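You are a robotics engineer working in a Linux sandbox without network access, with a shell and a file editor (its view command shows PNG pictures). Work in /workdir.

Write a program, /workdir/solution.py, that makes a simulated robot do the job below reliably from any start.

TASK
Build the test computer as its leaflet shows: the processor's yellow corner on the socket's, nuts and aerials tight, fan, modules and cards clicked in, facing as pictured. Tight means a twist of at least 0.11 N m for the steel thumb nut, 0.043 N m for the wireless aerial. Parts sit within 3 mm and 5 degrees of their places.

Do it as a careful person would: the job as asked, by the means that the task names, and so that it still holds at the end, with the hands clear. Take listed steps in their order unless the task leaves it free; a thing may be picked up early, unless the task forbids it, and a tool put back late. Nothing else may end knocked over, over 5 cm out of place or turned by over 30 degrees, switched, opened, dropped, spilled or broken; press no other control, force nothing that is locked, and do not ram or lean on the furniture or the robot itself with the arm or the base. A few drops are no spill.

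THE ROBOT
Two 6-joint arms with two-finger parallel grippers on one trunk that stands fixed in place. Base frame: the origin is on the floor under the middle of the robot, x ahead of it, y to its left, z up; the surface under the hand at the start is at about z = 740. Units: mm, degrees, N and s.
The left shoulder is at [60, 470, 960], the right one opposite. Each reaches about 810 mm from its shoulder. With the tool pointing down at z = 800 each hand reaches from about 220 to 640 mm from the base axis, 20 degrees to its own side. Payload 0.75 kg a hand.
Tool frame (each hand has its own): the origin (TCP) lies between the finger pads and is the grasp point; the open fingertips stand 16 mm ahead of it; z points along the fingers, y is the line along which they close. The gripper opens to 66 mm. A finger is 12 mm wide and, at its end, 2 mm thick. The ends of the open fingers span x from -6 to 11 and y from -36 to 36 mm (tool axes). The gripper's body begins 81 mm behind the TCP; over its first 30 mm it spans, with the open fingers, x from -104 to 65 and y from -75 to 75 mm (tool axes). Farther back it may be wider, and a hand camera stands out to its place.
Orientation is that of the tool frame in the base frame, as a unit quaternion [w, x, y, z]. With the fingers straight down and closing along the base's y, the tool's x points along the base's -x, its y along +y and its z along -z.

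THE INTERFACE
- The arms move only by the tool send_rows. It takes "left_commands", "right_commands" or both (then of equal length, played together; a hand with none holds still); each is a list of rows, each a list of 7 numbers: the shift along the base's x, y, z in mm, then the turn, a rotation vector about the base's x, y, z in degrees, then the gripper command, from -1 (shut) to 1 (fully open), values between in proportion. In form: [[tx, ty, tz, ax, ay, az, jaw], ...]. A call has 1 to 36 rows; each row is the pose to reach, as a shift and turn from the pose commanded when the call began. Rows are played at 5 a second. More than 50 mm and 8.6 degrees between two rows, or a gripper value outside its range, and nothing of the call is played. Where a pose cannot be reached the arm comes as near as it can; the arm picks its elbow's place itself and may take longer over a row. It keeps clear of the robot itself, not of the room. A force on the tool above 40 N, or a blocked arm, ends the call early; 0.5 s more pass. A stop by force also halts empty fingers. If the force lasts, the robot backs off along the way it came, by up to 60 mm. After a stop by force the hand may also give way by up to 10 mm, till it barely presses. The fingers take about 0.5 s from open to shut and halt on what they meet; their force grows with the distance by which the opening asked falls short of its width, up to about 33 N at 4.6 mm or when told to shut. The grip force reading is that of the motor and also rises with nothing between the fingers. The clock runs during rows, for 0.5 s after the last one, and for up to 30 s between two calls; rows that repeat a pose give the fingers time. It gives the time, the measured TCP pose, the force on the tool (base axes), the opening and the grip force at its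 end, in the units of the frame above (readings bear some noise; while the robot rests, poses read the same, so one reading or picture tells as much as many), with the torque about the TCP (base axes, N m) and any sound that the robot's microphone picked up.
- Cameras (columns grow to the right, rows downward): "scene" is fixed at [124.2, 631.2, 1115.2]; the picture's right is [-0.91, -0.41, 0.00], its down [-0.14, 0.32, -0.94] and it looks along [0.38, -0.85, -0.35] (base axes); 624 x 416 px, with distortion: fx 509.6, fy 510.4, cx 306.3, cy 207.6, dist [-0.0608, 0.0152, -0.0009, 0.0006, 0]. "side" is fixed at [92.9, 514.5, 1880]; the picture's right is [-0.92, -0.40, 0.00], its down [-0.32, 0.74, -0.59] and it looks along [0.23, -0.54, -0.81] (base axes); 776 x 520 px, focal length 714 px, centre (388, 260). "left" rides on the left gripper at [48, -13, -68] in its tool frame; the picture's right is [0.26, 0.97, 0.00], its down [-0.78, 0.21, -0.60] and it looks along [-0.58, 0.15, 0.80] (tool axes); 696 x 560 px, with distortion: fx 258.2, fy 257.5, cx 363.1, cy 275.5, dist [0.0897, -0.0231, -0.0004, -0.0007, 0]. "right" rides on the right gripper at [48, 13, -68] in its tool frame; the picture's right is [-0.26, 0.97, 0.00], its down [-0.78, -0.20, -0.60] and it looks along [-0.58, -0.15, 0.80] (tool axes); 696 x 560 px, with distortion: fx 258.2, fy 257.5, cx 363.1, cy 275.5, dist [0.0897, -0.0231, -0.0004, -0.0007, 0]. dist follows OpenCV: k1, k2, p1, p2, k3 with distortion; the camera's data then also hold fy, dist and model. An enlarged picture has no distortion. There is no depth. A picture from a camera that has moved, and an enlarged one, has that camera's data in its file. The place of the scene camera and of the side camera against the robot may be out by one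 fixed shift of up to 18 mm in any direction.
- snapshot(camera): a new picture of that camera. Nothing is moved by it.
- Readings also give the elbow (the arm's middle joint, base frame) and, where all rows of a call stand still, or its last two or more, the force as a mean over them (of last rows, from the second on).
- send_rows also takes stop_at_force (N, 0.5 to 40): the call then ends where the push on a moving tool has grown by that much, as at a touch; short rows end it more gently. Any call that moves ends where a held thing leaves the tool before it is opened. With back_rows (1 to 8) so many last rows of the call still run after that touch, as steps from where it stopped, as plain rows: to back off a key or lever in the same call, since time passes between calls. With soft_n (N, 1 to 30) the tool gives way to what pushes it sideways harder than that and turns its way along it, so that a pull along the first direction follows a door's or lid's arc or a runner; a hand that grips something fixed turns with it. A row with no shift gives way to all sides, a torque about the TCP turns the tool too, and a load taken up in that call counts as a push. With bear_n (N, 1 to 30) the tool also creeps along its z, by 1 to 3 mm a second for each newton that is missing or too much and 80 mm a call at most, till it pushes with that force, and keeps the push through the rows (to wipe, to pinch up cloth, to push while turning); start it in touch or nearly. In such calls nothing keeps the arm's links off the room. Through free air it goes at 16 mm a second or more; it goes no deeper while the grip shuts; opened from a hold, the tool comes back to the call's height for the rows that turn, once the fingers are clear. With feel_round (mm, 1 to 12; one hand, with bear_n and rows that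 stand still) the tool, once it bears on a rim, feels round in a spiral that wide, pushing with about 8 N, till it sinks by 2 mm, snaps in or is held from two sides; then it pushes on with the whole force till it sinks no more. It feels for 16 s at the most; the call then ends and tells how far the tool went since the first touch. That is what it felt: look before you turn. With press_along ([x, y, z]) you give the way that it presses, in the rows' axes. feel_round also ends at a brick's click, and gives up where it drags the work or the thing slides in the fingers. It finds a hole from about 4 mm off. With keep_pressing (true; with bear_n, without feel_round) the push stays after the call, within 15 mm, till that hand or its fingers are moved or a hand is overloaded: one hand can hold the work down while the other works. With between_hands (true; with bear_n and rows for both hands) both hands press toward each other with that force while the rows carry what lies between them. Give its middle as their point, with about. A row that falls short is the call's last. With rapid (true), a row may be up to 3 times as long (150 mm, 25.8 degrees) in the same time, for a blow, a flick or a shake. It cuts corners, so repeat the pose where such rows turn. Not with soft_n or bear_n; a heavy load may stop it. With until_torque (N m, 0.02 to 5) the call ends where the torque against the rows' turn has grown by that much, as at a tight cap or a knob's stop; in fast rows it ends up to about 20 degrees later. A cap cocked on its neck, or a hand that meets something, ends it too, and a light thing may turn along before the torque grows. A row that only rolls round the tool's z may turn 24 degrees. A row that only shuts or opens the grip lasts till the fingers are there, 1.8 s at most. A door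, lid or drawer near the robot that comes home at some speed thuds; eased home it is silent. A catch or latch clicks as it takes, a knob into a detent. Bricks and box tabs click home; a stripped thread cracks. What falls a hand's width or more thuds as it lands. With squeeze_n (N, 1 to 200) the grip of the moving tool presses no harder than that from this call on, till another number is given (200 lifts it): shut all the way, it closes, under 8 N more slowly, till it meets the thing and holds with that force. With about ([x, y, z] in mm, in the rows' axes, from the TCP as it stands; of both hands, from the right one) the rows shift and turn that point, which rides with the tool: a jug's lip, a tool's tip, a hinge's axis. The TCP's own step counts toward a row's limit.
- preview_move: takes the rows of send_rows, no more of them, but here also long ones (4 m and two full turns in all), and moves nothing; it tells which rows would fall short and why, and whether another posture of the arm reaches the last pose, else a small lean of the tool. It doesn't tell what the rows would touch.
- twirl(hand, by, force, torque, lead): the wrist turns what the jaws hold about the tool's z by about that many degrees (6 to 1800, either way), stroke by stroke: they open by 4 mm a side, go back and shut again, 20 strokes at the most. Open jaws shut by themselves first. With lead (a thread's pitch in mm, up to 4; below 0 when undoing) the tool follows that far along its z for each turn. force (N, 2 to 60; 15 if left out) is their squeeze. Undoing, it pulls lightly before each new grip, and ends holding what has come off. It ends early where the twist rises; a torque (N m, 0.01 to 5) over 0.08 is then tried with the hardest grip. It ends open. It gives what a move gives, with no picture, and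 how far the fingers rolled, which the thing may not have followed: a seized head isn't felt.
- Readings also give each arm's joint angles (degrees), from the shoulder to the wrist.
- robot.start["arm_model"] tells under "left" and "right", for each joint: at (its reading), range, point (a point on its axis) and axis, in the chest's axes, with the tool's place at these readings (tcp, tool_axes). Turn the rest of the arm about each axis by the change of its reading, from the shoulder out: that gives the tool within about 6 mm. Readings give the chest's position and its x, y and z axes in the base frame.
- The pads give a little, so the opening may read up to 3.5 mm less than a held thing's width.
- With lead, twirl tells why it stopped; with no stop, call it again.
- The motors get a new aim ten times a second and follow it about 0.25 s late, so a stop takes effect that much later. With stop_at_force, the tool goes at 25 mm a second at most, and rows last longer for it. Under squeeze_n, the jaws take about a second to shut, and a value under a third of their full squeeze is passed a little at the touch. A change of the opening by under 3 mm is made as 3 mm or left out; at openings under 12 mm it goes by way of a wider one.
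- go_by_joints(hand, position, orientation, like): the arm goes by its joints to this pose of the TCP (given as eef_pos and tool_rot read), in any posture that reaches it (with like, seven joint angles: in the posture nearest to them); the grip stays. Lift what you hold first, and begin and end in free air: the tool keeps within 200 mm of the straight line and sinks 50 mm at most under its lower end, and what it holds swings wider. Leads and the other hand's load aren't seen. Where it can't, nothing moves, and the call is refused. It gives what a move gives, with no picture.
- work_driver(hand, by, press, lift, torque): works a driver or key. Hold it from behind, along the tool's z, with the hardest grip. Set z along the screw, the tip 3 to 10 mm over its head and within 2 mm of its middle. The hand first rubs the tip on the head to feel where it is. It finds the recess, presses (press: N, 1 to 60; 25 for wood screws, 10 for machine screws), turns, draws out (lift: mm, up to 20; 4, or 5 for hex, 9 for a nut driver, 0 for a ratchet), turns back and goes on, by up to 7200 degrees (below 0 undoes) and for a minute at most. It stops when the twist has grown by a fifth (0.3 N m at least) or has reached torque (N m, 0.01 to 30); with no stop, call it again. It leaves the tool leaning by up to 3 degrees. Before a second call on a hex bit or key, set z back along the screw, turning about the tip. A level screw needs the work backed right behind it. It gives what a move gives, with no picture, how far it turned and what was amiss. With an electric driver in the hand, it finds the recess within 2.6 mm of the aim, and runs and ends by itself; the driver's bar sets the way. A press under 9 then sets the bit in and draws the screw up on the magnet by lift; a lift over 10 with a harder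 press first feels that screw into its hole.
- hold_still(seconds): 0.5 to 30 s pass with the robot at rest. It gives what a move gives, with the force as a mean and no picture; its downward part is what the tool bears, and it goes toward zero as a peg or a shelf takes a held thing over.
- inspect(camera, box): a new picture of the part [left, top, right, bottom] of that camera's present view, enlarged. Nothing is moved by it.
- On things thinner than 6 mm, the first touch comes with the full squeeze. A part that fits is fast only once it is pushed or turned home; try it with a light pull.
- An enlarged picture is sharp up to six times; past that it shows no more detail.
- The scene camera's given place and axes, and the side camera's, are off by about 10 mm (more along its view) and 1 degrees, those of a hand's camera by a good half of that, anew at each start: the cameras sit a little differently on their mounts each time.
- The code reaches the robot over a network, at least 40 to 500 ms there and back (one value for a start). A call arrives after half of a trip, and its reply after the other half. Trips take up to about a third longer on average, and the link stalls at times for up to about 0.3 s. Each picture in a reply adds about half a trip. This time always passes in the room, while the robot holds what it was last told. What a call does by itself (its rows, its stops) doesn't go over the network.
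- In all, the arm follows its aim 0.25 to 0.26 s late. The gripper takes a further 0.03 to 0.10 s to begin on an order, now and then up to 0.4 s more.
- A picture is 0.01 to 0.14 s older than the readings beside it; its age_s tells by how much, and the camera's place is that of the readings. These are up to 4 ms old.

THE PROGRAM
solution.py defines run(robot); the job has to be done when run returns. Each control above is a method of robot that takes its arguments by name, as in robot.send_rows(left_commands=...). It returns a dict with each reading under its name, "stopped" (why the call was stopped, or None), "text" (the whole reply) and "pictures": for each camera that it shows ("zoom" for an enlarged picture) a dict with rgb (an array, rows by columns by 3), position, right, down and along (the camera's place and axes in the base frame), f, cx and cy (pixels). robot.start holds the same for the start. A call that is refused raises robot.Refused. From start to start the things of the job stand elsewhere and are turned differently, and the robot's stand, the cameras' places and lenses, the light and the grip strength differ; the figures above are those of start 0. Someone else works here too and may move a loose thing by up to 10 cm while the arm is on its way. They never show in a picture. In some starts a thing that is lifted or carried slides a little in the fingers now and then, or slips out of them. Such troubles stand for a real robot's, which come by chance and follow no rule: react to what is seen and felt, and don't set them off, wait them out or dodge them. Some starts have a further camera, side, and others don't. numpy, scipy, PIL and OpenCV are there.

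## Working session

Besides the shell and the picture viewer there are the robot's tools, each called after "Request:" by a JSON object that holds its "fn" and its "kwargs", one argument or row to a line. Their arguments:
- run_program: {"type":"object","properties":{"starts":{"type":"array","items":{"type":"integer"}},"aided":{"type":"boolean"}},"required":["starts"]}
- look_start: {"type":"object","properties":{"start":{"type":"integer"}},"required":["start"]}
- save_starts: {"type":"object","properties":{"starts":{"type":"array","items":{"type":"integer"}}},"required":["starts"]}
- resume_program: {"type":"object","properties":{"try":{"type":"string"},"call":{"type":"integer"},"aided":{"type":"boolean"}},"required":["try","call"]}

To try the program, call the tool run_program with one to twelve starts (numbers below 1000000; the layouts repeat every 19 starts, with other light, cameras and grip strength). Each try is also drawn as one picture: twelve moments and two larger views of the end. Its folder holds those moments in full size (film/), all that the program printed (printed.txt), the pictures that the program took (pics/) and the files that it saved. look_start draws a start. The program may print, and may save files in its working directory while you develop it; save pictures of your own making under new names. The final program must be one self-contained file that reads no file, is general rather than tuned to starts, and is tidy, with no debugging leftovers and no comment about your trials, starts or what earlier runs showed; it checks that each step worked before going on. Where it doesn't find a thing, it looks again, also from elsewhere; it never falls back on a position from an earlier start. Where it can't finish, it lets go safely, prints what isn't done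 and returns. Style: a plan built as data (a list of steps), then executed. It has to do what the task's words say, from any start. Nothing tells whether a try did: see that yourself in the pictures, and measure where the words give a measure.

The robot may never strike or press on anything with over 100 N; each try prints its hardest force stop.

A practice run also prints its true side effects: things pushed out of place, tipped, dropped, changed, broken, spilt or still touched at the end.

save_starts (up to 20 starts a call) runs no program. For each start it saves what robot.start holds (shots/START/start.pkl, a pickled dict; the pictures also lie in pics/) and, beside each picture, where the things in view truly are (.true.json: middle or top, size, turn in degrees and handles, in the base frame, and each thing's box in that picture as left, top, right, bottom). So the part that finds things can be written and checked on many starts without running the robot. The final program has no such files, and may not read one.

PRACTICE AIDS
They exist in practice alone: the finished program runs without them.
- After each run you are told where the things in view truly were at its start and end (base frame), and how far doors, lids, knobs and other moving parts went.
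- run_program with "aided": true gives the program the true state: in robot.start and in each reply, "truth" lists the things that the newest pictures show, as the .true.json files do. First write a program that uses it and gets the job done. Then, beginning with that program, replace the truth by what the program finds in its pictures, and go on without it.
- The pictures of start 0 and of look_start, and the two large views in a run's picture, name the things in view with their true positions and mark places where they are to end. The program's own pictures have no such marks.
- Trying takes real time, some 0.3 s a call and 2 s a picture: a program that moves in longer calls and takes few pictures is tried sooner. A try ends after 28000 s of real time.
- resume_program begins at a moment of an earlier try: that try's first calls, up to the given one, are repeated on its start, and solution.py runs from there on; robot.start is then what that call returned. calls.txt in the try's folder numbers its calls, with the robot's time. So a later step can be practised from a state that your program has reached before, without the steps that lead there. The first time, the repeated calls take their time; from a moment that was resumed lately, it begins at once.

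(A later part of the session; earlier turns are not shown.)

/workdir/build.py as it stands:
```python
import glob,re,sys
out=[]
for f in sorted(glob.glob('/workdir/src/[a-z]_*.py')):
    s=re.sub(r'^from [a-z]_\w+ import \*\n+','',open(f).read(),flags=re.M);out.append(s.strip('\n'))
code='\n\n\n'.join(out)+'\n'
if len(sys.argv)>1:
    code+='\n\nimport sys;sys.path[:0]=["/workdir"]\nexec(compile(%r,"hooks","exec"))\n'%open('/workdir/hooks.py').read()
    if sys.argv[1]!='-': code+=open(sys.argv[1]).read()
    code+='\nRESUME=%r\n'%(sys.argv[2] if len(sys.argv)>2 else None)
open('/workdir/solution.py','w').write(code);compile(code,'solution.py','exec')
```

```bash
cd /workdir; awk '/STEP 3 /,/STEP 4 /' runs/053_start89/log.txt | grep -v "stroke end\|shut\|land " | cut -c1-190 | head -60;  awk '/STEP 5 /,/STEP 6 /' runs/053_start89/log.txt | cut -c1-170 | tail -62
```

```text
[528] STEP 3 far thumb nut tight sim 1122s
[537]   find thumb nut 0.46 [ 79.42 240.12  19.54] tilt 90.9 moved 3.1 148 twins [0.46 0.32]
[543]   find aerial 0.43 [ 46.56 264.54  62.17] tilt 0.1 moved 1.7 8 twins [0.43 0.15]
[543]   plan aerial left put down 0.9s inf
[554]   take aerial left tilt 20 open 34 sup 0.59 refit [-0.85  0.11  0.21 -0.24 -0.4  -0.  ] gap 12.6/14.0 miss [ 0.37  0.57  1.    0.23  0.08 -0.18]
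[556]   measure aerial sup 0.59 gap 12.6 change [ 0.21 -0.2   0.36 -0.19  0.22  0.06] doubt [0.7]
[556]   plan aerial left put down 0.7s inf
[558]   measure aerial sup 0.58 gap 12.6 change [-0.5   0.08 -0.04  0.12 -0.1  -0.04] doubt [0.7]
[562]     press 3 0N [-0.1 -0.3 -0.7]
[563]     press 3 0N [ 0.1 -0.4 -0.7]
[564]     press 3 2N [ 0.2 -0.5 -0.8]
[575]   find thumb nut 0.40 [ 79.28 239.64  19.9 ] tilt 90.8 moved 0.6 0 twins [0.4  0.27]
[575]   plan thumb nut left hand over 5.1s inf
[594]   take thumb nut left tilt 15 open 36 sup 0.68 refit [ 0.08  0.28 -1.37 -0.02  0.   -0.26] gap 14.6/15.5 miss [ 0.51 -0.67  1.9  -0.11 -0.36 -0.17]
[597]   measure thumb nut sup 0.55 gap 14.6 change [ 0.13  0.45 -1.37 -0.16 -0.24  0.06] doubt [0.7]
[597]   plan thumb nut left hand over 0.7s inf
[603]   board slid [-1.63 -1.08  0.05 -0.05 -0.07  0.24]
[609]   measure thumb nut sup 0.64 gap 14.6 change [-0.37 -0.57  0.69  0.16 -0.14  0.02] doubt [0.14 0.22]
[617]   take thumb nut right tilt 47 open 26 sup 0.73 refit [ 3.26 -0.29  0.43 -2.16  0.46 -2.19] gap 14.3/15.5 miss [ 1.02  0.44  1.34  0.04  0.06 -0.49]
[621]   measure thumb nut sup 0.73 gap 14.3 change [ 1.25  0.3  -0.72 -0.17  0.44  0.04] doubt [0.17]
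[621]   plan thumb nut right set in 0.0s 1.5
[621]   set_in right tilt 40.30000000000001
[628]   measure thumb nut sup 0.64 gap 14.3 change [ 0.24 -0.63  0.98  0.3   0.09 -0.11] doubt [0.14 0.13]
[632]     press 3 0N [ 0.2 -0.3  4. ]
[633]     press 3 0N [-0.3 -0.7  1.5]
[634]     press 3 0N [-0.5 -0.1  0.7]
[638]   measure thumb nut sup 0.65 gap 14.0 change [-0.09 -0.09  0.14 -0.15 -0.1   0.17] doubt [0.2  0.15]
[644]   seat thumb nut 0.47 [-0.64  1.2   0.33  1.74  1.43 -0.  ]
[644]   stroke right spare 14 len 54 tilt 44.0 [-3.95 -6.84 31.22] 0.5s
[644]   stroke right spare 14 len 54 tilt 44.0 [-3.95 -6.84 31.22] 1.0s
[1130]    >> send_rows stopped in row 3 (right hand): the torque grew by the amount asked; the commanded pose is now the measured one
[1131]   stopped the right arm was stopped in row 3 (right hand): the torque grew by the amount asked; the commanded pose is now the measured one
[1152]    >> send_rows stopped in row 3 (right hand): the torque grew by the amount asked; the commanded pose is now the measured one
[1153]   stopped the right arm was stopped in row 3 (right hand): the torque grew by the amount asked; the commanded pose is now the measured one
[1157]   seat thumb nut 0.69 [-0.27 -0.17 -0.15 -1.15  1.06 -0.01]
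[1157] STEP 4 fan clicked onto the heat sink sim 2239s
[1592]   measure memory stick sup 0.43 gap 5.9 change [ 0.06  0.01 -0.09  0.11 -0.02 -0.07] doubt [0.7  0.12]
[1597]   measure memory stick sup 0.39 gap 5.9 change [-1.73 -0.11 -2.47  0.32 -0.05 -0.44] doubt [0.16 0.12]
[1608]   land 11 calls [-0.61  0.6  -0.14  0.11  0.18 -0.18]
[1609]     press 4 4N [-2.8  0.8 -0.4]
[1610]     press 4 8N [-3.2  0.9 -1.5]
[1611]     press 4 12N [-3.5  1.2 -2.1]
[1612]     press 4 16N [-5.5  1.  -5. ]
[1613]     press 4 10N [-1.   0.4 -3. ]
[1616]   measure memory stick sup 0.39 gap 5.9 change [-1.8   0.31 -0.15  0.14  1.89  0.4 ] doubt [0.7  0.12]
[1621]   measure memory stick sup 0.38 gap 5.9 change [-0.97 -0.15 -1.7   0.04 -0.24  0.24] doubt [0.13 0.12]
[1624]   land 3 calls [-0.58 -0.    0.73  0.01  0.13  0.22]
[1625]     press 3 0N [-1.4  0.4  2.9]
[1626]     press 4 4N [-2.1  0.7 -0.2]
[1627]     press 4 8N [-2.5  1.  -1.6]
[1628]     press 4 12N [-2.7  1.2 -2.3]
[1629]     press 4 16N [-2.9  1.4 -3.1]
[1630]     press 4 20N [-5.6  1.7 -4.9]
[1631]    >> send_rows stopped in row 2 (left hand): the force on the tool passed its limit at 40 N (the readings are from after the stop); the commanded pose is now the 
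[1632]   stopped the left arm was stopped in row 2 (left hand): the force on the tool passed its limit at 40 N (the readings are from after the stop); the commanded pose 
!! left memory stick clicked in: the left arm was stopped in row 2 (left hand): the force on the tool passed its limit at 40 N (the readings are from after the stop); the
[1633]   plan memory stick left hand over 0.5s 30.1
[1642]   board slid [-0.54  0.86 -0.62  0.15  0.03  0.89]
[1647]   measure memory stick sup 0.67 gap 5.9 change [-4.04  0.43 -3.34  0.65 -3.18  0.6 ] doubt [0.19 0.26]
[1650]   measure memory stick sup 0.67 gap 5.9 change [-0.17 -0.04 -0.06  0.04 -0.08 -0.01] doubt [0.2  0.26]
[1656]   land 4 calls [-0.15 -0.1   0.55 -0.1   0.14  0.12]
[1658]   shut right gap 5.9 force 30.1
[1658]   take memory stick right tilt 69 open 17 sup 0.74 refit [-3.72  2.11  4.13 -1.2   0.54 -4.34] gap 5.9/7.0 miss [-0.33  0.29  0.84 -0.01  0.26  0.11]
[1661]   measure memory stick sup 0.67 gap 5.9 change [ 0.04 -0.21 -1.19  0.22 -0.3  -0.04] doubt [0.7]
[1661]   plan memory stick right hand over 0.4s 34.1
[1669]   measure memory stick sup 0.67 gap 5.9 change [ 0.22  0.28  0.32 -0.02  0.08  0.04] doubt [0.15 0.14]
[1675]   land 4 calls [-0.44 -0.4  -0.2   0.03  0.29  0.41]
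[1677]   shut left gap 5.9 force 30.5
[1677]   take memory stick left tilt 69 open 17 sup 0.73 refit [0.8  0.32 0.68 0.22 0.18 0.25] gap 5.9/7.0 miss [-0.65 -0.49  0.59  0.01 -0.09  0.09]
[1680]   measure memory stick sup 0.72 gap 5.9 change [-0.02 -0.24 -0.3  -0.    0.16 -0.17] doubt [0.19]
[1680]   plan memory stick left set in 0.0s 1.0
[1680]   set_in left tilt 40.0
[1688]   measure memory stick sup 0.63 gap 5.9 change [-2.74  0.32  3.84  0.4   0.42 -0.1 ] doubt [0.14 0.12]
[1691]   measure memory stick sup 0.62 gap 5.9 change [ 0.61  0.22 -0.37 -0.61  0.04 -0.24] doubt [0.14 0.12]
[1694]   land 3 calls [-0.23 -0.09  1.33 -0.05 -0.27 -0.06]
[1695]     press 3 0N [ 0.2 -0.1  6. ]
[1696]     press 3 2N [ 0.3 -0.2  4.8]
[1697]     press 4 4N [-0.  -0.3  3.9]
[1698]     press 4 8N [-0.9  0.1  2.8]
[1699]     press 4 12N [-0.8  0.6  2. ]
[1700]     press 4 16N [-1.9  0.5  0.6]
[1701]     press 4 20N [-3.8  0.2 -1.3]
[1702]     press 4 24N [-10.9  -0.9 -10.3]
[1703]     press 4 14N [ -8.1   0.  -10.9]
[1706]   measure memory stick sup 0.58 gap 5.9 change [13.41 -0.16 -5.16  1.12 -0.17  1.23] doubt [0.12 0.12]
[1709]   measure memory stick sup 0.58 gap 5.9 change [ 0.3   0.33 -0.25  0.17 -0.34 -0.4 ] doubt [0.12 0.12]
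[1713]   measure memory stick sup 0.66 gap 5.9 change [ 0.06  0.29  0.15 -1.54  0.4  -0.81] doubt [0.14 0.12]
[1716]   land 3 calls [-0.04  0.02  0.96 -0.01 -0.16 -0.42]
[1717]     press 3 0N [ 0.1 -0.2  5.9]
[1718]     press 3 2N [-0.2 -0.4  4.5]
[1719]     press 4 4N [-0.9 -0.2  3.4]
[1720]     press 4 8N [-1.9 -0.3  2. ]
[1721]     press 4 12N [-2.2 -0.   1.1]
[1722]    >> send_rows heard: snap
[1722]     press 4 16N [-3.  -0.2 -1.9]
[1723]     press 4 10N [-2.  -0.4 -1.3]
[1728]   seat memory stick 0.68 [-0.45  0.71 -0.05  2.55  0.07  0.27]
[1728] STEP 6 right memory stick clicked in sim 3264s
```

```bash
cd /workdir; ./py build.py; ./py lint.py; cmp solution.py clean_2.py && echo same; wc -l solution.py; grep -n -i "trial\|start [0-9]\|debug\|earlier run\|open(\|pickle\|truth\|TODO" solution.py; head -40 solution.py
```

```text
unused top ['run']
attrs never read []
undefined in tighten ['stop']
undefined in carry_out ['trouble']
undefined in run ['trouble']
unused in _add_box ['faces']
unused in _add_mark ['edges']
unused in outline ['eye']
long []
no doc ['__init__', '_add_box', '_add_rod', '_add_mark', '__init__', '__init__', '__init__', '__init__', '__init__', '__init__']
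same
2941 solution.py
"""Builds the test computer with two arms and the cameras on their hands.

The job is the list PLAN near the end. Both hands first look round: the small components on the mainboard tell where
it lies and how the arms' readings err, and shapes fitted to the pictures tell where the parts are. For each step the
part is then looked at anew, taken by a grip that suits its place (by way of the table or the other hand if need be),
measured in the hand, set in, clicked in or turned tight, and checked. After a setback the step begins again from what
the cameras show. Units are mm, degrees, N and N m.
"""
import contextlib
import copy
import itertools
import typing

import cv2
import numpy as np
from scipy.linalg import block_diag
from scipy.spatial import cKDTree
from scipy.spatial.distance import cdist
from scipy.spatial.transform import Rotation

norm = np.linalg.norm


# ---------------------------------------------------------------- geometry

DOWN = np.array([0, 0, -1.0])


def turn(vector):
    """Rotation matrix of a rotation vector in degrees."""
    return cv2.Rodrigues(np.radians(np.asarray(vector, float)))[0]


def turn_of(matrix):
    """Rotation vector in degrees of the rotation in a matrix or pose."""
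    return np.degrees(cv2.Rodrigues(np.ascontiguousarray(matrix[:3, :3]))[0].ravel())


def rx(angle):
    return turn([angle, 0, 0])
```

Request:
{"fn": "run_program", "kwargs": {
  "starts": [64,66,67,68,69,71]
}}

```text
start 64: the program ran to its end; ended at 3058 s after 1428 calls; force stops 0; side effects: none; picture: runs/054_start64/film.png
truly, at the start (base frame, mm): processor middle [370.0, 130.0, 765.0], turned -90.0 degrees; copper heat sink middle [365.0, 247.0, 767.0], turned -90.0 degrees; steel thumb nut middle [637.0, 60.0, 747.0], turned 91.0 degrees; steel thumb nut middle [314.0, 101.0, 752.0], turned -180.0 degrees; cooler fan middle [304.0, -90.0, 754.0], turned -176.0 degrees; red memory stick middle [545.0, -255.0, 773.0], turned -90.0 degrees; red memory stick middle [545.0, -300.0, 773.0], turned -90.0 degrees; yellow power module middle [667.0, -346.0, 747.0], turned -11.0 degrees; orange drive module middle [500.0, -365.0, 778.0], turned -90.0 degrees; graphics card middle [425.0, -322.0, 787.0], turned -90.0 degrees; blue sound card middle [365.0, -322.0, 780.0], turned -90.0 degrees; wireless aerial middle [590.0, 250.0, 803.0], turned -90.0 degrees; wireless aerial middle [535.0, 195.0, 803.0], turned -90.0 degrees; test bench mainboard middle [490.0, -70.0, 774.0], turned -90.0 degrees; computer parts board middle [475.0, -70.0, 751.0], turned -90.0 degrees
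truly, at the end (base frame, mm): processor middle [521.0, -35.0, 776.0], turned -92.0 degrees; copper heat sink middle [520.0, -35.0, 794.0], turned -92.0 degrees; steel thumb nut middle [581.0, -37.0, 794.0], turned 12.0 degrees; steel thumb nut middle [461.0, -33.0, 794.0], turned 50.0 degrees; cooler fan middle [520.0, -35.0, 810.0], turned -3.0 degrees; red memory stick middle [522.0, 33.0, 790.0], turned 88.0 degrees; red memory stick middle [518.0, -103.0, 790.0], turned -92.0 degrees; yellow power module middle [548.0, -156.0, 792.0], turned 88.0 degrees; orange drive module middle [476.0, -153.0, 795.0], turned -92.0 degrees; graphics card middle [427.0, -19.0, 804.0], turned -92.0 degrees; blue sound card middle [386.0, 8.0, 797.0], turned -92.0 degrees; wireless aerial middle [394.0, -194.0, 833.0], turned 167.0 degrees; wireless aerial middle [564.0, -200.0, 833.0], turned 149.0 degrees

start 66: the program ran to its end; ended at 2556 s after 1295 calls; force stops 0; side effects: none; picture: runs/054_start66/film.png
truly, at the start (base frame, mm): processor middle [320.0, 280.0, 765.0], turned -90.0 degrees; copper heat sink middle [419.0, 459.0, 763.0], turned -14.0 degrees; steel thumb nut middle [258.0, 341.0, 747.0], turned -152.0 degrees; steel thumb nut middle [606.0, 293.0, 748.0], turned 167.0 degrees; cooler fan middle [558.0, 489.0, 747.0], turned -113.0 degrees; red memory stick middle [495.0, -105.0, 773.0], turned -90.0 degrees; red memory stick middle [495.0, -150.0, 773.0], turned -90.0 degrees; yellow power module middle [596.0, -202.0, 747.0], turned -1.0 degrees; orange drive module middle [450.0, -215.0, 778.0], turned -90.0 degrees; graphics card middle [563.0, -297.0, 755.0], turned -165.0 degrees; blue sound card middle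 [315.0, -172.0, 780.0], turned -90.0 degrees; wireless aerial middle [540.0, 400.0, 803.0], turned -90.0 degrees; wireless aerial middle [485.0, 345.0, 803.0], turned -90.0 degrees; test bench mainboard middle [440.0, 80.0, 774.0], turned -90.0 degrees; computer parts board middle [425.0, 80.0, 751.0], turned -90.0 degrees
truly, at the end (base frame, mm): processor middle [475.0, 118.0, 776.0], turned -90.0 degrees; copper heat sink middle [475.0, 118.0, 794.0], turned 90.0 degrees; steel thumb nut middle [535.0, 119.0, 794.0], turned -177.0 degrees; steel thumb nut middle [415.0, 119.0, 794.0], turned 137.0 degrees; cooler fan middle [475.0, 118.0, 810.0], turned 0.0 degrees; red memory stick middle [474.0, 187.0, 790.0], turned 90.0 degrees; red memory stick middle [475.0, 51.0, 790.0], turned -90.0 degrees; yellow power module middle [507.0, -1.0, 792.0], turned -90.0 degrees; orange drive module middle [435.0, -1.0, 795.0], turned 90.0 degrees; graphics card middle [381.0, 132.0, 804.0], turned -90.0 degrees; blue sound card middle [339.0, 157.0, 797.0], turned -90.0 degrees; wireless aerial middle [354.0, -46.0, 833.0], turned -103.0 degrees; wireless aerial middle [524.0, -45.0, 833.0], turned 49.0 degrees
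far thumb nut tight: the left hand did not get hold of the thumb nut

start 67: the program ran to its end; ended at 204 s after 88 calls; force stops 0; side effects: none; picture: runs/054_start67/film.png
truly, at the start (base frame, mm): processor middle [370.0, 230.0, 765.0], turned -90.0 degrees; copper heat sink middle [391.0, 423.0, 761.0], turned 128.0 degrees; steel thumb nut middle [503.0, 244.0, 759.0], turned -89.0 degrees; steel thumb nut middle [647.0, 182.0, 748.0], turned 171.0 degrees; cooler fan middle [379.0, 312.0, 759.0], turned 106.0 degrees; red memory stick middle [545.0, -155.0, 773.0], turned -90.0 degrees; red memory stick middle [545.0, -200.0, 773.0], turned -90.0 degrees; yellow power module middle [306.0, -254.0, 754.0], turned -180.0 degrees; orange drive module middle [500.0, -265.0, 778.0], turned -90.0 degrees; graphics card middle [425.0, -222.0, 787.0], turned -90.0 degrees; blue sound card middle [365.0, -222.0, 780.0], turned -90.0 degrees; wireless aerial middle [590.0, 350.0, 803.0], turned -90.0 degrees; wireless aerial middle [535.0, 295.0, 803.0], turned -90.0 degrees; test bench mainboard middle [490.0, 30.0, 774.0], turned -90.0 degrees; computer parts board middle [475.0, 30.0, 751.0], turned -90.0 degrees
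truly, at the end (base frame, mm): processor middle [370.0, 230.0, 765.0], turned -90.0 degrees; copper heat sink middle [391.0, 423.0, 761.0], turned 128.0 degrees; steel thumb nut middle [503.0, 244.0, 759.0], turned -89.0 degrees; steel thumb nut middle [647.0, 182.0, 748.0], turned 171.0 degrees; cooler fan middle [379.0, 312.0, 759.0], turned 106.0 degrees; red memory stick middle [545.0, -155.0, 773.0], turned -90.0 degrees; red memory stick middle [545.0, -200.0, 773.0], turned -90.0 degrees; yellow power module middle [306.0, -254.0, 754.0], turned -180.0 degrees; orange drive module middle [500.0, -265.0, 778.0], turned -90.0 degrees; graphics card middle [425.0, -222.0, 787.0], turned -90.0 degrees; blue sound card middle [365.0, -222.0, 780.0], turned -90.0 degrees; wireless aerial middle [590.0, 350.0, 803.0], turned -90.0 degrees; wireless aerial middle [535.0, 295.0, 803.0], turned -90.0 degrees
Not done, as the right hand does not see the mainboard: processor into its socket, heat sink onto the studs, near thumb nut tight, far thumb nut tight, fan clicked onto the heat sink, left memory stick clicked in, right memory stick clicked in, orange module clicked in, yellow module clicked in, graphics card clicked in, sound card clicked in, far aerial tight, near aerial tight

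start 68: the program ran to its end; ended at 2934 s after 1619 calls; force stops 1, the hardest at 42 N; side effects: none; picture: runs/054_start68/film.png
truly, at the start (base frame, mm): processor middle [370.0, 130.0, 765.0], turned -90.0 degrees; copper heat sink middle [515.0, 130.0, 767.0], turned -93.0 degrees; steel thumb nut middle [587.0, 288.0, 748.0], turned -154.0 degrees; steel thumb nut middle [309.0, 199.0, 748.0], turned -167.0 degrees; cooler fan middle [502.0, 306.0, 754.0], turned 28.0 degrees; red memory stick middle [545.0, -255.0, 773.0], turned -90.0 degrees; red memory stick middle [545.0, -300.0, 773.0], turned -90.0 degrees; yellow power module middle [307.0, -362.0, 754.0], turned 180.0 degrees; orange drive module middle [500.0, -365.0, 778.0], turned -90.0 degrees; graphics card middle [662.0, -328.0, 778.0], turned -7.0 degrees; blue sound card middle [365.0, -322.0, 780.0], turned -90.0 degrees; wireless aerial middle [590.0, 250.0, 803.0], turned -90.0 degrees; wireless aerial middle [535.0, 195.0, 803.0], turned -90.0 degrees; test bench mainboard middle [490.0, -70.0, 774.0], turned -90.0 degrees; computer parts board middle [475.0, -70.0, 751.0], turned -90.0 degrees
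truly, at the end (base frame, mm): processor middle [527.0, -33.0, 776.0], turned -90.0 degrees; copper heat sink middle [527.0, -33.0, 794.0], turned -90.0 degrees; steel thumb nut middle [587.0, -33.0, 794.0], turned -154.0 degrees; steel thumb nut middle [467.0, -32.0, 794.0], turned 98.0 degrees; cooler fan middle [527.0, -33.0, 810.0], turned -91.0 degrees; red memory stick middle [527.0, 36.0, 790.0], turned 90.0 degrees; red memory stick middle [526.0, -100.0, 790.0], turned -90.0 degrees; yellow power module middle [558.0, -152.0, 792.0], turned 90.0 degrees; orange drive module middle [486.0, -152.0, 795.0], turned -90.0 degrees; graphics card middle [433.0, -19.0, 804.0], turned -91.0 degrees; blue sound card middle [391.0, 6.0, 797.0], turned -90.0 degrees; wireless aerial middle [405.0, -196.0, 833.0], turned -177.0 degrees; wireless aerial middle [575.0, -197.0, 833.0], turned -108.0 degrees
fan clicked onto the heat sink: the left arm was stopped in row 4 (left hand): the force on the tool passed its limit at 42 N (the readings are from after the stop); the commanded pose is now the measured one
left memory stick clicked in: the memory stick does not go in
graphics card clicked in: no free way for the right arm
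graphics card clicked in: no free way for the right arm
graphics card clicked in: no free way for the right arm
graphics card clicked in: no free way for the right arm

start 69: the program ran to its end; ended at 2550 s after 1346 calls; force stops 0; side effects: none; picture: runs/054_start69/film.png
truly, at the start (base frame, mm): processor middle [370.0, 230.0, 765.0], turned -90.0 degrees; copper heat sink middle [383.0, 417.0, 763.0], turned -17.0 degrees; steel thumb nut middle [307.0, 172.0, 748.0], turned -39.0 degrees; steel thumb nut middle [516.0, 261.0, 760.0], turned 82.0 degrees; cooler fan middle [609.0, 413.0, 747.0], turned -150.0 degrees; red memory stick middle [545.0, -155.0, 773.0], turned -90.0 degrees; red memory stick middle [545.0, -200.0, 773.0], turned -90.0 degrees; yellow power module middle [687.0, -241.0, 747.0], turned -80.0 degrees; orange drive module middle [500.0, -265.0, 778.0], turned -90.0 degrees; graphics card middle [322.0, -222.0, 761.0], turned 92.0 degrees; blue sound card middle [365.0, -222.0, 780.0], turned -90.0 degrees; wireless aerial middle [590.0, 350.0, 803.0], turned -90.0 degrees; wireless aerial middle [535.0, 295.0, 803.0], turned -90.0 degrees; test bench mainboard middle [490.0, 30.0, 774.0], turned -90.0 degrees; computer parts board middle [475.0, 30.0, 751.0], turned -90.0 degrees
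truly, at the end (base frame, mm): processor middle [524.0, 70.0, 776.0], turned -89.0 degrees; copper heat sink middle [523.0, 70.0, 794.0], turned -89.0 degrees; steel thumb nut middle [464.0, 69.0, 794.0], turned 60.0 degrees; steel thumb nut middle [584.0, 71.0, 794.0], turned 69.0 degrees; cooler fan middle [523.0, 70.0, 810.0], turned -89.0 degrees; red memory stick middle [523.0, 138.0, 790.0], turned 91.0 degrees; red memory stick middle [525.0, 2.0, 790.0], turned -89.0 degrees; yellow power module middle [558.0, -50.0, 792.0], turned 91.0 degrees; orange drive module middle [486.0, -51.0, 795.0], turned 91.0 degrees; graphics card middle [430.0, 82.0, 804.0], turned -89.0 degrees; blue sound card middle [388.0, 105.0, 797.0], turned -89.0 degrees; wireless aerial middle [406.0, -96.0, 833.0], turned -84.0 degrees; wireless aerial middle [576.0, -93.0, 833.0], turned -74.0 degrees
graphics card clicked in: the right arm was stopped in row 8 (right hand): the held thing left the tool; the commanded pose is now the measured one
graphics card clicked in: the graphics card has slipped from the right hand

start 71: the program ran to its end; ended at 2679 s after 1453 calls; force stops 3, the hardest at 41 N; side effects: none; picture: runs/054_start71/film.png
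truly, at the start (base frame, mm): processor middle [370.0, 130.0, 765.0], turned -90.0 degrees; copper heat sink middle [319.0, 249.0, 766.0], turned -18.0 degrees; steel thumb nut middle [402.0, 266.0, 760.0], turned 67.0 degrees; steel thumb nut middle [513.0, 304.0, 748.0], turned 77.0 degrees; cooler fan middle [462.0, 161.0, 759.0], turned -84.0 degrees; red memory stick middle [545.0, -255.0, 773.0], turned -90.0 degrees; red memory stick middle [545.0, -300.0, 773.0], turned -90.0 degrees; yellow power module middle [676.0, -338.0, 747.0], turned 54.0 degrees; orange drive module middle [500.0, -365.0, 778.0], turned -90.0 degrees; graphics card middle [425.0, -322.0, 787.0], turned -90.0 degrees; blue sound card middle [365.0, -322.0, 780.0], turned -90.0 degrees; wireless aerial middle [590.0, 250.0, 803.0], turned -90.0 degrees; wireless aerial middle [535.0, 195.0, 803.0], turned -90.0 degrees; test bench mainboard middle [490.0, -70.0, 774.0], turned -90.0 degrees; computer parts board middle [475.0, -70.0, 751.0], turned -90.0 degrees
truly, at the end (base frame, mm): processor middle [525.0, -32.0, 776.0], turned -90.0 degrees; copper heat sink middle [524.0, -33.0, 794.0], turned 90.0 degrees; steel thumb nut middle [464.0, -32.0, 794.0], turned 38.0 degrees; steel thumb nut middle [584.0, -33.0, 794.0], turned 74.0 degrees; cooler fan middle [524.0, -33.0, 810.0], turned 179.0 degrees; red memory stick middle [525.0, 36.0, 790.0], turned 90.0 degrees; red memory stick middle [524.0, -100.0, 790.0], turned -91.0 degrees; yellow power module middle [555.0, -152.0, 792.0], turned -91.0 degrees; orange drive module middle [483.0, -152.0, 795.0], turned 90.0 degrees; graphics card middle [431.0, -19.0, 804.0], turned -90.0 degrees; blue sound card middle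 [389.0, 6.0, 797.0], turned -90.0 degrees; wireless aerial middle [402.0, -195.0, 833.0], turned -80.0 degrees; wireless aerial middle [572.0, -196.0, 833.0], turned 136.0 degrees
fan clicked onto the heat sink: the left arm was stopped in row 4 (left hand): the force on the tool passed its limit at 41 N (the readings are from after the stop); the commanded pose is now the measured one
fan clicked onto the heat sink: the right arm was stopped in row 2 (right hand): the force on the tool passed its limit at 40 N (the readings are from after the stop); the commanded pose is now the measured one
```

```bash
cd /workdir; cat src/l_survey.py src/h_sight.py; ls runs/054_start67 runs/054_start67/pics | head -70; cut -c1-150 runs/054_start67/calls.txt | head -95
```

```text
from k_cell import *


# ---------------------------------------------------------------- the first look round

SPOTS = [(150, 40), (130, 210), (130, 370), (0, 300), (-130, 370), (-130, 220), (-160, 50)]
UNSEEN = Thing("unseen things", Shape([box(0, 0, 600, 1000, 0, 115)], spacing=100), np.eye(4), veil=1)


def leaflet_shape():
    """The room behind the tray in which the leaflet leans."""
    layers = [box(290 + 0.35 * low, 0, 240 - 0.7 * low, 480, low, low + 27) for low in range(0, 270, 27)]
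    return Shape(layers, spacing=60)


def viewpoints(cell, arm, target, distance, steepness=(0, 15, 30, 45), rolls=(-60, -30, 0, 30, 60), room=15):
    """Tool poses, within reach and clear of everything, from which a point shows ahead of the fingers."""
    directions = [rz(heading) @ ry(-tilt) @ DOWN for tilt in steepness
                  for heading in (range(0, 360, 30) if tilt else [0])]
    ahead = pose(-(arm.eye[:3, 3] + distance * unit([-0.12, 0, 1])))
    frames = np.array([pose(target, facing(direction, roll + 30 * arm.sign)) @ ahead
                       for direction in directions for roll in rolls])
    frames = frames[arm.margin(frames) > 2]
    if len(frames):
        frames = frames[cell.room(carry_balls(frames, cell.load_balls(arm))).min(1) > room]
    return frames


def effort(arm, frames):
    """About how far an arm has to go to each pose."""
    return norm((arm.true_joints(frames) - arm.read) * [10, 10, 8, 4, 4, 3], axis=-1)


def find_mainboard(cell, arm):
    """Finds the mainboard for one arm, and its camera's place on the gripper."""
    pictures = [cell.robot.start["pictures"][arm.side]]
    for x, y, height in ((330, 110, 270), (390, 40, 300), (300, 220, 330), (420, 160, 330), (270, 30, 260)):
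        on_table = arm.base @ pose((x, -y * arm.sign, TABLE + height), facing(rz(25 * arm.sign) @ ry(-28) @ DOWN))
        if arm.margin(on_table) < 0:
            continue
        cell.travel(arm, on_table)
        pictures.append(cell.robot.snapshot(camera=arm.side)["pictures"][arm.side])
        arm.eye, support = eye_in_tool(pictures[-3:], arm.mount, arm.gap)
        view = cell.view_of(arm, pictures[-1])
        patch_found = green_patch(view, PCB)
        if support < 0.4 or patch_found is None:
            continue
        middle, angle = patch_found
        for quarter in (0, 90, -90, 180):
            board = pose((*middle, 0), rz(angle + quarter)) @ pose((0, -15, 0))
            guess = cell.view_of(arm, pictures[-1])
            guess.camera = inverse(board) @ view.camera
            found = board_by_specks([guess], 30, 3, 250)
            if found[1] >= 14:
                arm.rough_base = inverse(board) @ arm.rough_base
                arm.learn(guess.read, found[0], found[2])
                return
    raise Setback(f"the {arm.side} hand does not see the mainboard")


def calibrate(cell, arm):
    """Looks at the mainboard from several sides, to learn the arm's errors."""
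    views, seen, weights = [], [arm.read], [3, 2, 1.5, 1, 1, 0.7]
    for index, (x, y) in enumerate(((-40, 40), (30, 0), (-40, -30), (0, 70), (-50, 10), (20, 50), (-20, -20)) * 2):
        if len(arm.sightings) >= 7:
            break
        frames = viewpoints(cell, arm, (x, 15 - y * arm.sign, PCB), (230, 270)[index % 2], (0, 20, 38), room=25)
        if not len(frames):
            continue
        novelty = cdist(arm.true_joints(frames) * weights, np.array(seen) * weights).min(1)
        cell.travel(arm, frames[np.argmax(np.minimum(novelty, 45 + 12 * len(seen)) - 0.05 * effort(arm, frames))])
        seen.append(arm.read)
        views.append(cell.look(arm, doubt=(14, 2) if len(arm.sightings) < 3 else (5, 0.7)))
    if len(arm.sightings) < 4:
        raise Setback(f"the {arm.side} hand sees too little of the mainboard")
    arm.eye = refine_eye([view.picture for view in views], arm.eye, arm.gap)
    return views


def refine_eye(pictures, eye, gap):
    """The pose of a hand's camera in its tool frame, fitted to the fingers in some more pictures."""
    views = [View(picture, eye) for picture in pictures]
    return inverse(fit(Fingers(gap), np.eye(4), views, (0.3, 0.15), (np.eye(4), trust(2, 0.5)))[0]) @ eye


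def survey(cell, arm, spots):
    """Pictures of some spots of the table."""
    views = []
    for x, y in spots:
        for distance in (290, 340, 400):
            frames = viewpoints(cell, arm, (x, y, MAT), distance, (0, 12, 24, 36), room=25)
            if len(frames):
                cell.travel(arm, frames[np.argmin(effort(arm, frames) + 900 * frames[:, 2, 2])])
                views.append(cell.look(arm))
                break
    return views


def look_round(cell):
    """Finds the mainboard with both hands and takes pictures of all the table around it."""
    for arm in cell.arms:
        cell.go(arm, arm.rest)
        arm.rough_base, arm.errors, arm.sightings = pose((0, 0, -TABLE)), np.zeros(21), []
    cell.things, views = [], []
    for arm in cell.arms:
        find_mainboard(cell, arm)
        other = cell.other(arm)
        if not other.sightings:
            other.rough_base = arm.base
        cell.things = [UNSEEN, Thing("leaflet", leaflet_shape(), np.eye(4)), Thing("deck", DECK, arm.base)]
        views += calibrate(cell, arm)
        views += survey(cell, arm, [(x, -y * arm.sign) for x, y in SPOTS])
        cell.go(arm, arm.rest)
    for view in views:
        view.arm.local = np.eye(4)
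        if view.doubt > 0.3:
            view.camera = view.arm.tool_at(view.read) @ view.arm.eye
    for arm in cell.arms:
        arm.mat = mat_colour([view for view in views if view.arm is arm])
    for view in views:
        view.mat = view.arm.mat
    return views
from g_hand import *


# ---------------------------------------------------------------- finding the fingers and the mainboard

def eye_in_tool(pictures, nominal, gap):
    """The pose of a hand's camera in its tool frame, from where its pictures show the fingers."""
    views, fingers = [View(picture, nominal) for picture in pictures], Fingers(gap)
    steps = np.arange(-16.5, 17, 1.5)
    shifts = np.stack(np.meshgrid(steps, steps, steps), -1).reshape(-1, 3)
    points, along = fingers.points[::2], fingers.along[::2]
    strokes = np.mean([view.strokes(4) for view in views], 0)
    pixels = views[0].project(points + shifts[:, None])
    scores = stroke_scores(strokes, pixels, views[0].project(points + along) - views[0].project(points))
    seen = ((pixels > 0) & (pixels < views[0].size)).all(-1)
    fits = [fit(fingers, pose(shifts[index]), views, (1.2, 0.7, 0.4, 0.2, 0.15), (np.eye(4), trust(7, 0.5)))
            for index in np.argsort(-(scores * seen).sum(1) / (seen.sum(1) + 10))[:3]]
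    frame, support = max(fits, key=lambda found: found[1])
    return inverse(frame) @ nominal, support


def green_patch(view, level):
    """Middle and turn of the largest green patch at about a level, or None."""
    corner = view.camera[:2, 3] - 500
    x, y = np.meshgrid(corner[0] + np.arange(0, 1000, 4), corner[1] + np.arange(0, 1000, 4))
    pixels = view.project(np.stack([x, y, np.full_like(x, level)], -1))
    red, green, blue = sample(view.smooth, pixels).transpose(2, 0, 1)
    mask = (green > 1.08 * red + 3) & (green > 1.04 * blue + 2) & view.shows(pixels)
    mask = cv2.morphologyEx(mask.astype(np.uint8), cv2.MORPH_CLOSE, np.ones((7, 7)))
    outlines = cv2.findContours(cv2.morphologyEx(mask, cv2.MORPH_OPEN, np.ones((5, 5))), cv2.RETR_EXTERNAL,
                                cv2.CHAIN_APPROX_SIMPLE)[0]
    largest = max(outlines, key=cv2.contourArea, default=None)
    if largest is None or cv2.contourArea(largest) < 500:
        return None
    (u, v), _, angle = cv2.minAreaRect(largest)
    return corner + [4 * u, 4 * v], (angle + 45) % 90 - 45


def specks_in_sight(cameras):
    """How many specks lie near enough, and ahead of the fingers, for one or many poses of a hand's camera."""
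    rays = SPECKS - cameras[..., None, :3, 3]
    x, y, z = np.moveaxis(rays @ cameras[..., :3, :3], -1, 0)
    ahead = (np.abs(x) < 1.1 * z) & (np.abs(y + 0.35 * z) < 0.65 * z)
    return (ahead & ((rays ** 2).sum(-1) < -520 * rays[..., 2])).sum(-1)


def specks_in(view, margin):
    """Where a view shows small bright marks on the level of the circuit board."""
    density = 2.5
    x, y = np.meshgrid(np.arange(-118 - margin, 118 + margin, 1 / density),
                       np.arange(-112 - margin, 142 + margin, 1 / density))
    plane = np.stack([x, y, np.full_like(x, PCB)], -1)
    pixels = view.project(plane).astype(np.float32)
    red = cv2.remap(view.smooth[..., 0], pixels, None, cv2.INTER_LINEAR)
    bump = cv2.GaussianBlur(red, (0, 0), 1.3) - cv2.GaussianBlur(red, (0, 0), 3.2)
    rows, columns = np.nonzero(((bump == cv2.dilate(bump, np.ones((9, 9)))) & (bump > 3.5))[8:-8, 8:-8])
    ray = plane[rows + 8, columns + 8] - view.camera[:3, 3]
    sharp = (ray ** 2).sum(1) < 2.2 * view.focal[0] * np.abs(ray[:, 2])
    sharp &= view.shows(pixels[rows + 8, columns + 8], 5)
    rows, columns = rows[sharp], columns[sharp]
    window = np.lib.stride_tricks.sliding_window_view(red, (17, 17))[rows, columns]
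    down, right = np.mgrid[-8:9, -8:9]
    radius = np.hypot(down, right)
    border = window[:, (radius > 6.5) & (radius < 8.3)]
    ground = np.median(border, 1)
    height = window[:, 8, 8] - ground
    alone = (np.percentile(np.abs(border - ground[:, None]), 88, axis=1) < 0.27 * height) & (height > 10)
    mass = np.maximum(window - (ground + 0.35 * height)[:, None, None], 0)[alone] * (radius < 6)
    shift = np.stack([(mass * right).sum((1, 2)), (mass * down).sum((1, 2)), np.zeros(len(mass))], 1)
    return plane[rows + 8, columns + 8][alone] + shift / mass.sum((1, 2))[:, None] / density


def settle_on_specks(view, pixels, frame, belief, gates):
    """Fits the board's frame to the specks that lie within each gate in turn."""
    for gate in gates:
        expected, slopes = view.slopes(frame, SPECKS)
        scale = view.focal[0] / norm(carry(frame, SPECKS) - view.camera[:3, 3], axis=1)
        gap, nearest = cKDTree(pixels).query(expected)
        pairs = np.nonzero(gap < np.maximum(gate * scale, 0.9))[0]
        miss = pixels[nearest[pairs]] - expected[pairs]
        weight = np.repeat(1 / (np.maximum(0.2, 0.2 * gate * scale[pairs]) ** 2 + 0.5 * (miss ** 2).sum(1)), 2)
        slopes = slopes[pairs].reshape(-1, 6)
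        information = belief + slopes.T @ (slopes * weight[:, None])
        pull = belief @ offset(frame, np.eye(4)) + slopes.T @ (weight * miss.ravel())
        frame = nudged(frame, np.linalg.solve(information, pull))
    return frame, len(pairs), information


def board_by_specks(views, shift, angle, tries):
    """Where the board seems to lie in some views from one place, the first the widest, if that is out by about so much.

    Gives its pose, how many specks agree with that, and its information matrix.
    """
    view, pixels = views[0], np.zeros((0, 2))
    for other in views[::-1]:
        more = view.project(specks_in(other, min(2.5 * shift + 3, 120)))
        pixels = np.vstack([pixels, more[cdist(more, pixels).min(1, initial=9) > 2]])
    eye, random, best = view.camera[:3, 3], np.random.default_rng(0), (None, 0, None)
    belief = np.linalg.inv(scatter_about(eye, shift, angle) + np.diag([9, 9, 0, 0, 0, 0.5]))
    rays = view.rays(pixels)
    for attempt in range(tries):
        wobble = random.normal(size=4) * min(1, attempt / 15)
        swing = turn(wobble[:3] * angle)
        tipped = rays @ swing.T
        lifted = eye + [0, 0, wobble[3] * min(shift, 12)]
        spots = (lifted + tipped * ((PCB - lifted[2]) / np.minimum(tipped[:, 2:], -0.05)))[:, :2]
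        votes = (SPECKS[:, None, :2] - spots).reshape(-1, 2)
        votes = votes[norm(votes, axis=1) < 3 * shift + 4 * angle + 2]
        if len(votes) < 6:
            continue
        slide = votes[cKDTree(votes).query_ball_point(votes, 1.8, return_length=True).argmax()]
        camera = pose(lifted + np.r_[slide, 0], swing @ view.camera[:3, :3])
        result = settle_on_specks(view, pixels, view.camera @ inverse(camera), belief, (2.5, 2.5, 2, 1.5, 1, 0.6, 0.4))
        best = max(best, result, key=lambda found: found[1])
        if best[1] >= max(9, min(0.6 * len(pixels), 22)):
            break
    return best
runs/054_start67:
calls.txt
film
film.png
pics
printed.txt
solution.py

runs/054_start67/pics:
000_left.json
000_left.png
000_right.json
000_right.png
000_scene.json
000_scene.png
000_side.json
000_side.png
008_left.json
008_left.png
010_left.json
010_left.png
013_left.json
013_left.png
016_left.json
016_left.png
018_left.json
018_left.png
021_left.json
021_left.png
024_left.json
024_left.png
026_left.json
026_left.png
029_left.json
029_left.png
031_left.json
031_left.png
033_left.json
033_left.png
036_left.json
036_left.png
038_left.json
038_left.png
040_left.json
040_left.png
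044_right.json
044_right.png
047_right.json
047_right.png
050_right.json
050_right.png
052_right.json
052_right.png
055_right.json
055_right.png
060_left.json
060_left.png
063_left.json
063_left.png
065_left.json
065_left.png
068_left.json
068_left.png
070_left.json
070_left.png
073_left.json
073_left.png
075_left.json
075_left.png
078_left.json
1 0.8 s go_by_joints
2 1.6 s go_by_joints
3 7.0 s send_rows
4 11.7 s send_rows
5 16.3 s send_rows
6 16.4 s snapshot
7 20.1 s send_rows
8 20.2 s snapshot
9 25.3 s send_rows
10 25.4 s snapshot
11 31.2 s send_rows
12 31.3 s snapshot
13 34.4 s send_rows
14 34.5 s snapshot
15 38.3 s send_rows
16 38.4 s snapshot
17 43.5 s send_rows
18 43.6 s snapshot
19 47.4 s send_rows
20 47.5 s snapshot
21 50.0 s send_rows
22 50.1 s snapshot
23 52.4 s send_rows
24 52.5 s snapshot
25 54.6 s send_rows
26 54.7 s snapshot
27 57.6 s send_rows
28 57.7 s snapshot
29 59.9 s send_rows
30 60.0 s snapshot
31 62.5 s send_rows
32 62.6 s snapshot
33 67.2 s send_rows
34 71.9 s send_rows
35 72.0 s snapshot
36 78.1 s send_rows
37 78.2 s snapshot
38 84.7 s send_rows
39 84.8 s snapshot
40 89.5 s send_rows
41 89.7 s snapshot
42 93.4 s send_rows
43 93.5 s snapshot
44 98.1 s send_rows
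45 103.3 s send_rows
46 107.9 s send_rows
47 108.0 s snapshot
48 111.9 s send_rows
49 112.0 s snapshot
50 117.0 s send_rows
51 117.1 s snapshot
52 123.0 s send_rows
53 123.2 s snapshot
54 126.3 s send_rows
55 126.4 s snapshot
56 130.2 s send_rows
57 130.3 s snapshot
58 135.3 s send_rows
59 135.4 s snapshot
60 139.0 s send_rows
61 139.1 s snapshot
62 141.7 s send_rows
63 141.8 s snapshot
64 144.1 s send_rows
65 144.2 s snapshot
66 146.3 s send_rows
67 146.4 s snapshot
68 149.4 s send_rows
69 149.5 s snapshot
70 151.6 s send_rows
71 151.7 s snapshot
72 154.4 s send_rows
73 154.5 s snapshot
74 159.1 s send_rows
75 163.8 s send_rows
76 163.9 s snapshot
77 171.8 s send_rows
78 171.9 s snapshot
79 180.0 s send_rows
80 180.1 s snapshot
81 185.5 s send_rows
82 185.6 s snapshot
83 189.2 s send_rows
84 189.4 s snapshot
85 195.5 s send_rows
86 200.7 s send_rows
87 202.3 s send_rows
88 203.9 s send_rows
```

View /workdir/runs/054_start67/film.png

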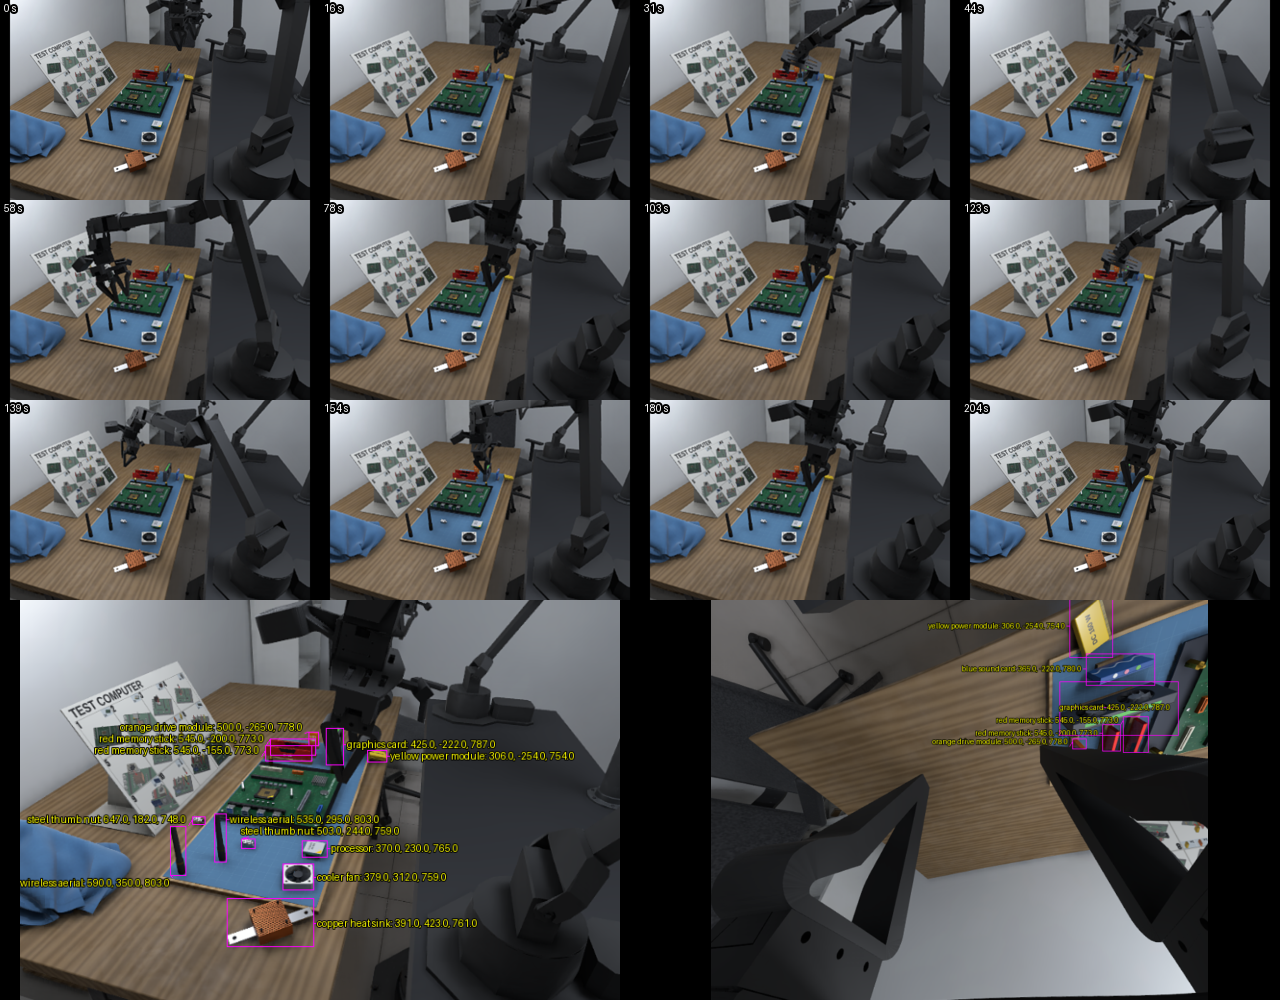

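```bash
cd /workdir; ls runs/054_start67/pics/*.png | xargs -n1 basename | tr '\n' ' '; cat runs/054_start67/pics/044_right.json; cat src/g_hand.py; ./py - <<'E'
from PIL import Image
import glob,numpy as np
fs=sorted(glob.glob('runs/054_start67/pics/*_right.png'))
ims=[np.array(Image.open(f).convert('RGB').resize((435,350))) for f in fs][:9]
while len(ims)%3: ims.append(0*ims[0])
Image.fromarray(np.vstack([np.hstack(ims[i:i+3]) for i in range(0,len(ims),3)])).save('/tmp/a.png')
E
```

```text
000_left.png 000_right.png 000_scene.png 000_side.png 008_left.png 010_left.png 013_left.png 016_left.png 018_left.png 021_left.png 024_left.png 026_left.png 029_left.png 031_left.png 033_left.png 036_left.png 038_left.png 040_left.png 044_right.png 047_right.png 050_right.png 052_right.png 055_right.png 060_left.png 063_left.png 065_left.png 068_left.png 070_left.png 073_left.png 075_left.png 078_left.png 080_left.png 082_left.png 084_left.png 087_left.png 089_left.png 092_left.png 096_right.png 098_right.png 101_right.png 103_right.png 105_right.png {"position": [256.7, -108.2, 1050.4], "right": [0.1876, 0.9368, 0.2954], "down": [0.4587, -0.3494, 0.817], "along": [0.8686, -0.0177, -0.4952], "f": 258.2, "cx": 363.1, "cy": 275.5, "fy": 257.5, "dist": [0.0897, -0.0231, -0.0004, -0.0007, 0], "model": "radial", "age_s": 0.034}from f_parts import *


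# ---------------------------------------------------------------- the gripper

OPEN, TIP = 66.0, 16.0

# Cuts through a finger: z, then its span in x and, from the inside of its tip, in y.
FINGER = np.array([(16, -1.4, 8.4, 0, 2), (0, -7, 11.3, 1.6, 9.3), (-25, -16, 16.4, 4.2, 20.3), (-33, -19, 29, 5, 24),
                   (-46, -24, 33, 6.2, 25), (-58, -28, 32, 7, 25), (-80, -26, 27, 8, 28)], float)
FINGER_EDGES = np.array([(-1.5, -0.1, 15.8, -23.9, 6.15, -46.1), (8.35, 2.3, 15.6, 16.5, 20.2, -25.05),
                         (2.48, 1.7, -0.5, -14.72, 6.48, -48.06), (1.5, 1.83, 0.7, 6.24, 4.23, -23.4),
                         (8.9, 0.48, 13.2, 15.6, 4.46, -22.35)]).reshape(-1, 2, 3)


def finger_cut(z):
    return [np.interp(-z, -FINGER[:, 0], FINGER[:, column]) for column in range(1, 5)]


def finger_balls():
    """Balls (middle and radius) that fill one finger."""
    balls, z = [], TIP - 1.2
    while z > -80:
        left, right, inner, outer = finger_cut(z)
        radius = (outer - inner) / 2
        count = int(np.ceil((right - left - 2 * radius) / (1.5 * radius))) + 1
        balls += [(x, inner + radius, z, 1.05 * radius) for x in np.linspace(left + radius, right - radius, count)]
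        z -= 1.5 * radius
    return np.array(balls)


FINGER_BALLS = finger_balls()
BODY_BALLS = np.array([(x, y, -101, 27) for x in (-16, 11) for y in (-53, -18, 18, 53)]
                      + [(x, y, -116, 29) for x in (-58, -94) for y in (-6, 6)]
                      + [(0, 0, z, 37) for z in (-140, -172, -204)] + [(38, 0, -105, 17)], float)


def hand_balls(sign, gap):
    """Balls that fill a gripper, in its tool frame."""
    finger = FINGER_BALLS + [0, gap / 2, 0, 0]
    return np.vstack([finger, finger * [1, -1, 1, 1], BODY_BALLS, [(56, 13 * sign, -86, 22)]])


def coarse_hand(gap):
    """A few balls that hold a gripper."""
    finger = ((3.5, 1, 12, 6), (2, 5, 2, 9), (1, 9, -13, 13), (4, 14, -34, 22), (3, 16, -60, 28))
    return np.array([(x, side * (y + gap / 2), z, radius) for x, y, z, radius in finger for side in (-1, 1)]
                    + [(-2, -38, -101, 42), (-2, 38, -101, 42), (-76, 0, -116, 46), (52, 0, -92, 36), (0, 0, -170, 50)])


class Fingers:
    """The straight edges of the open fingers, to be fitted like a shape."""
    spacing = 2

    def __init__(self, gap):
        lines = np.vstack([(FINGER_EDGES + [0, gap / 2, 0]) * [1, side, 1] for side in (-1, 1)])
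        counts = (norm(lines[:, 1] - lines[:, 0], axis=1) / self.spacing).astype(int)
        self.points = np.vstack([np.linspace(*line, count) for line, count in zip(lines, counts)])
        self.along = np.repeat(unit(lines[:, 1] - lines[:, 0]), counts, 0)

    def outline(self, eye):
        return self.points, self.along


def mask_fingers(view, tool, gap, margin=0.7, depth=np.inf):
    """Marks the pixels that the fingers of a gripper cover, as far as they are nearer than a depth."""
    to_camera = inverse(view.camera) @ tool
    share = np.linspace(0, 1, 7)[:, None, None]
    for side in (-1, 1):
        cuts = np.array([[(x, side * (y + gap / 2), z + margin) for x in (left - margin, right + margin)
                          for y in (inner - margin, outer + margin)] for z, left, right, inner, outer in FINGER])
        for one, other in zip(cuts, cuts[1:]):
            corners = one + share * (other - one)
            local = carry(to_camera, (corners + share[:, None] * (corners[:, [2, 3, 0, 1]] - corners)).reshape(-1, 3))
            local = local[(local[:, 2] > 3) & (norm(local, axis=1) < depth)]
            if len(local) > 2:
                cv2.fillConvexPoly(view.free, cv2.convexHull(view.pixels(local).astype(np.int32)), 0)
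```

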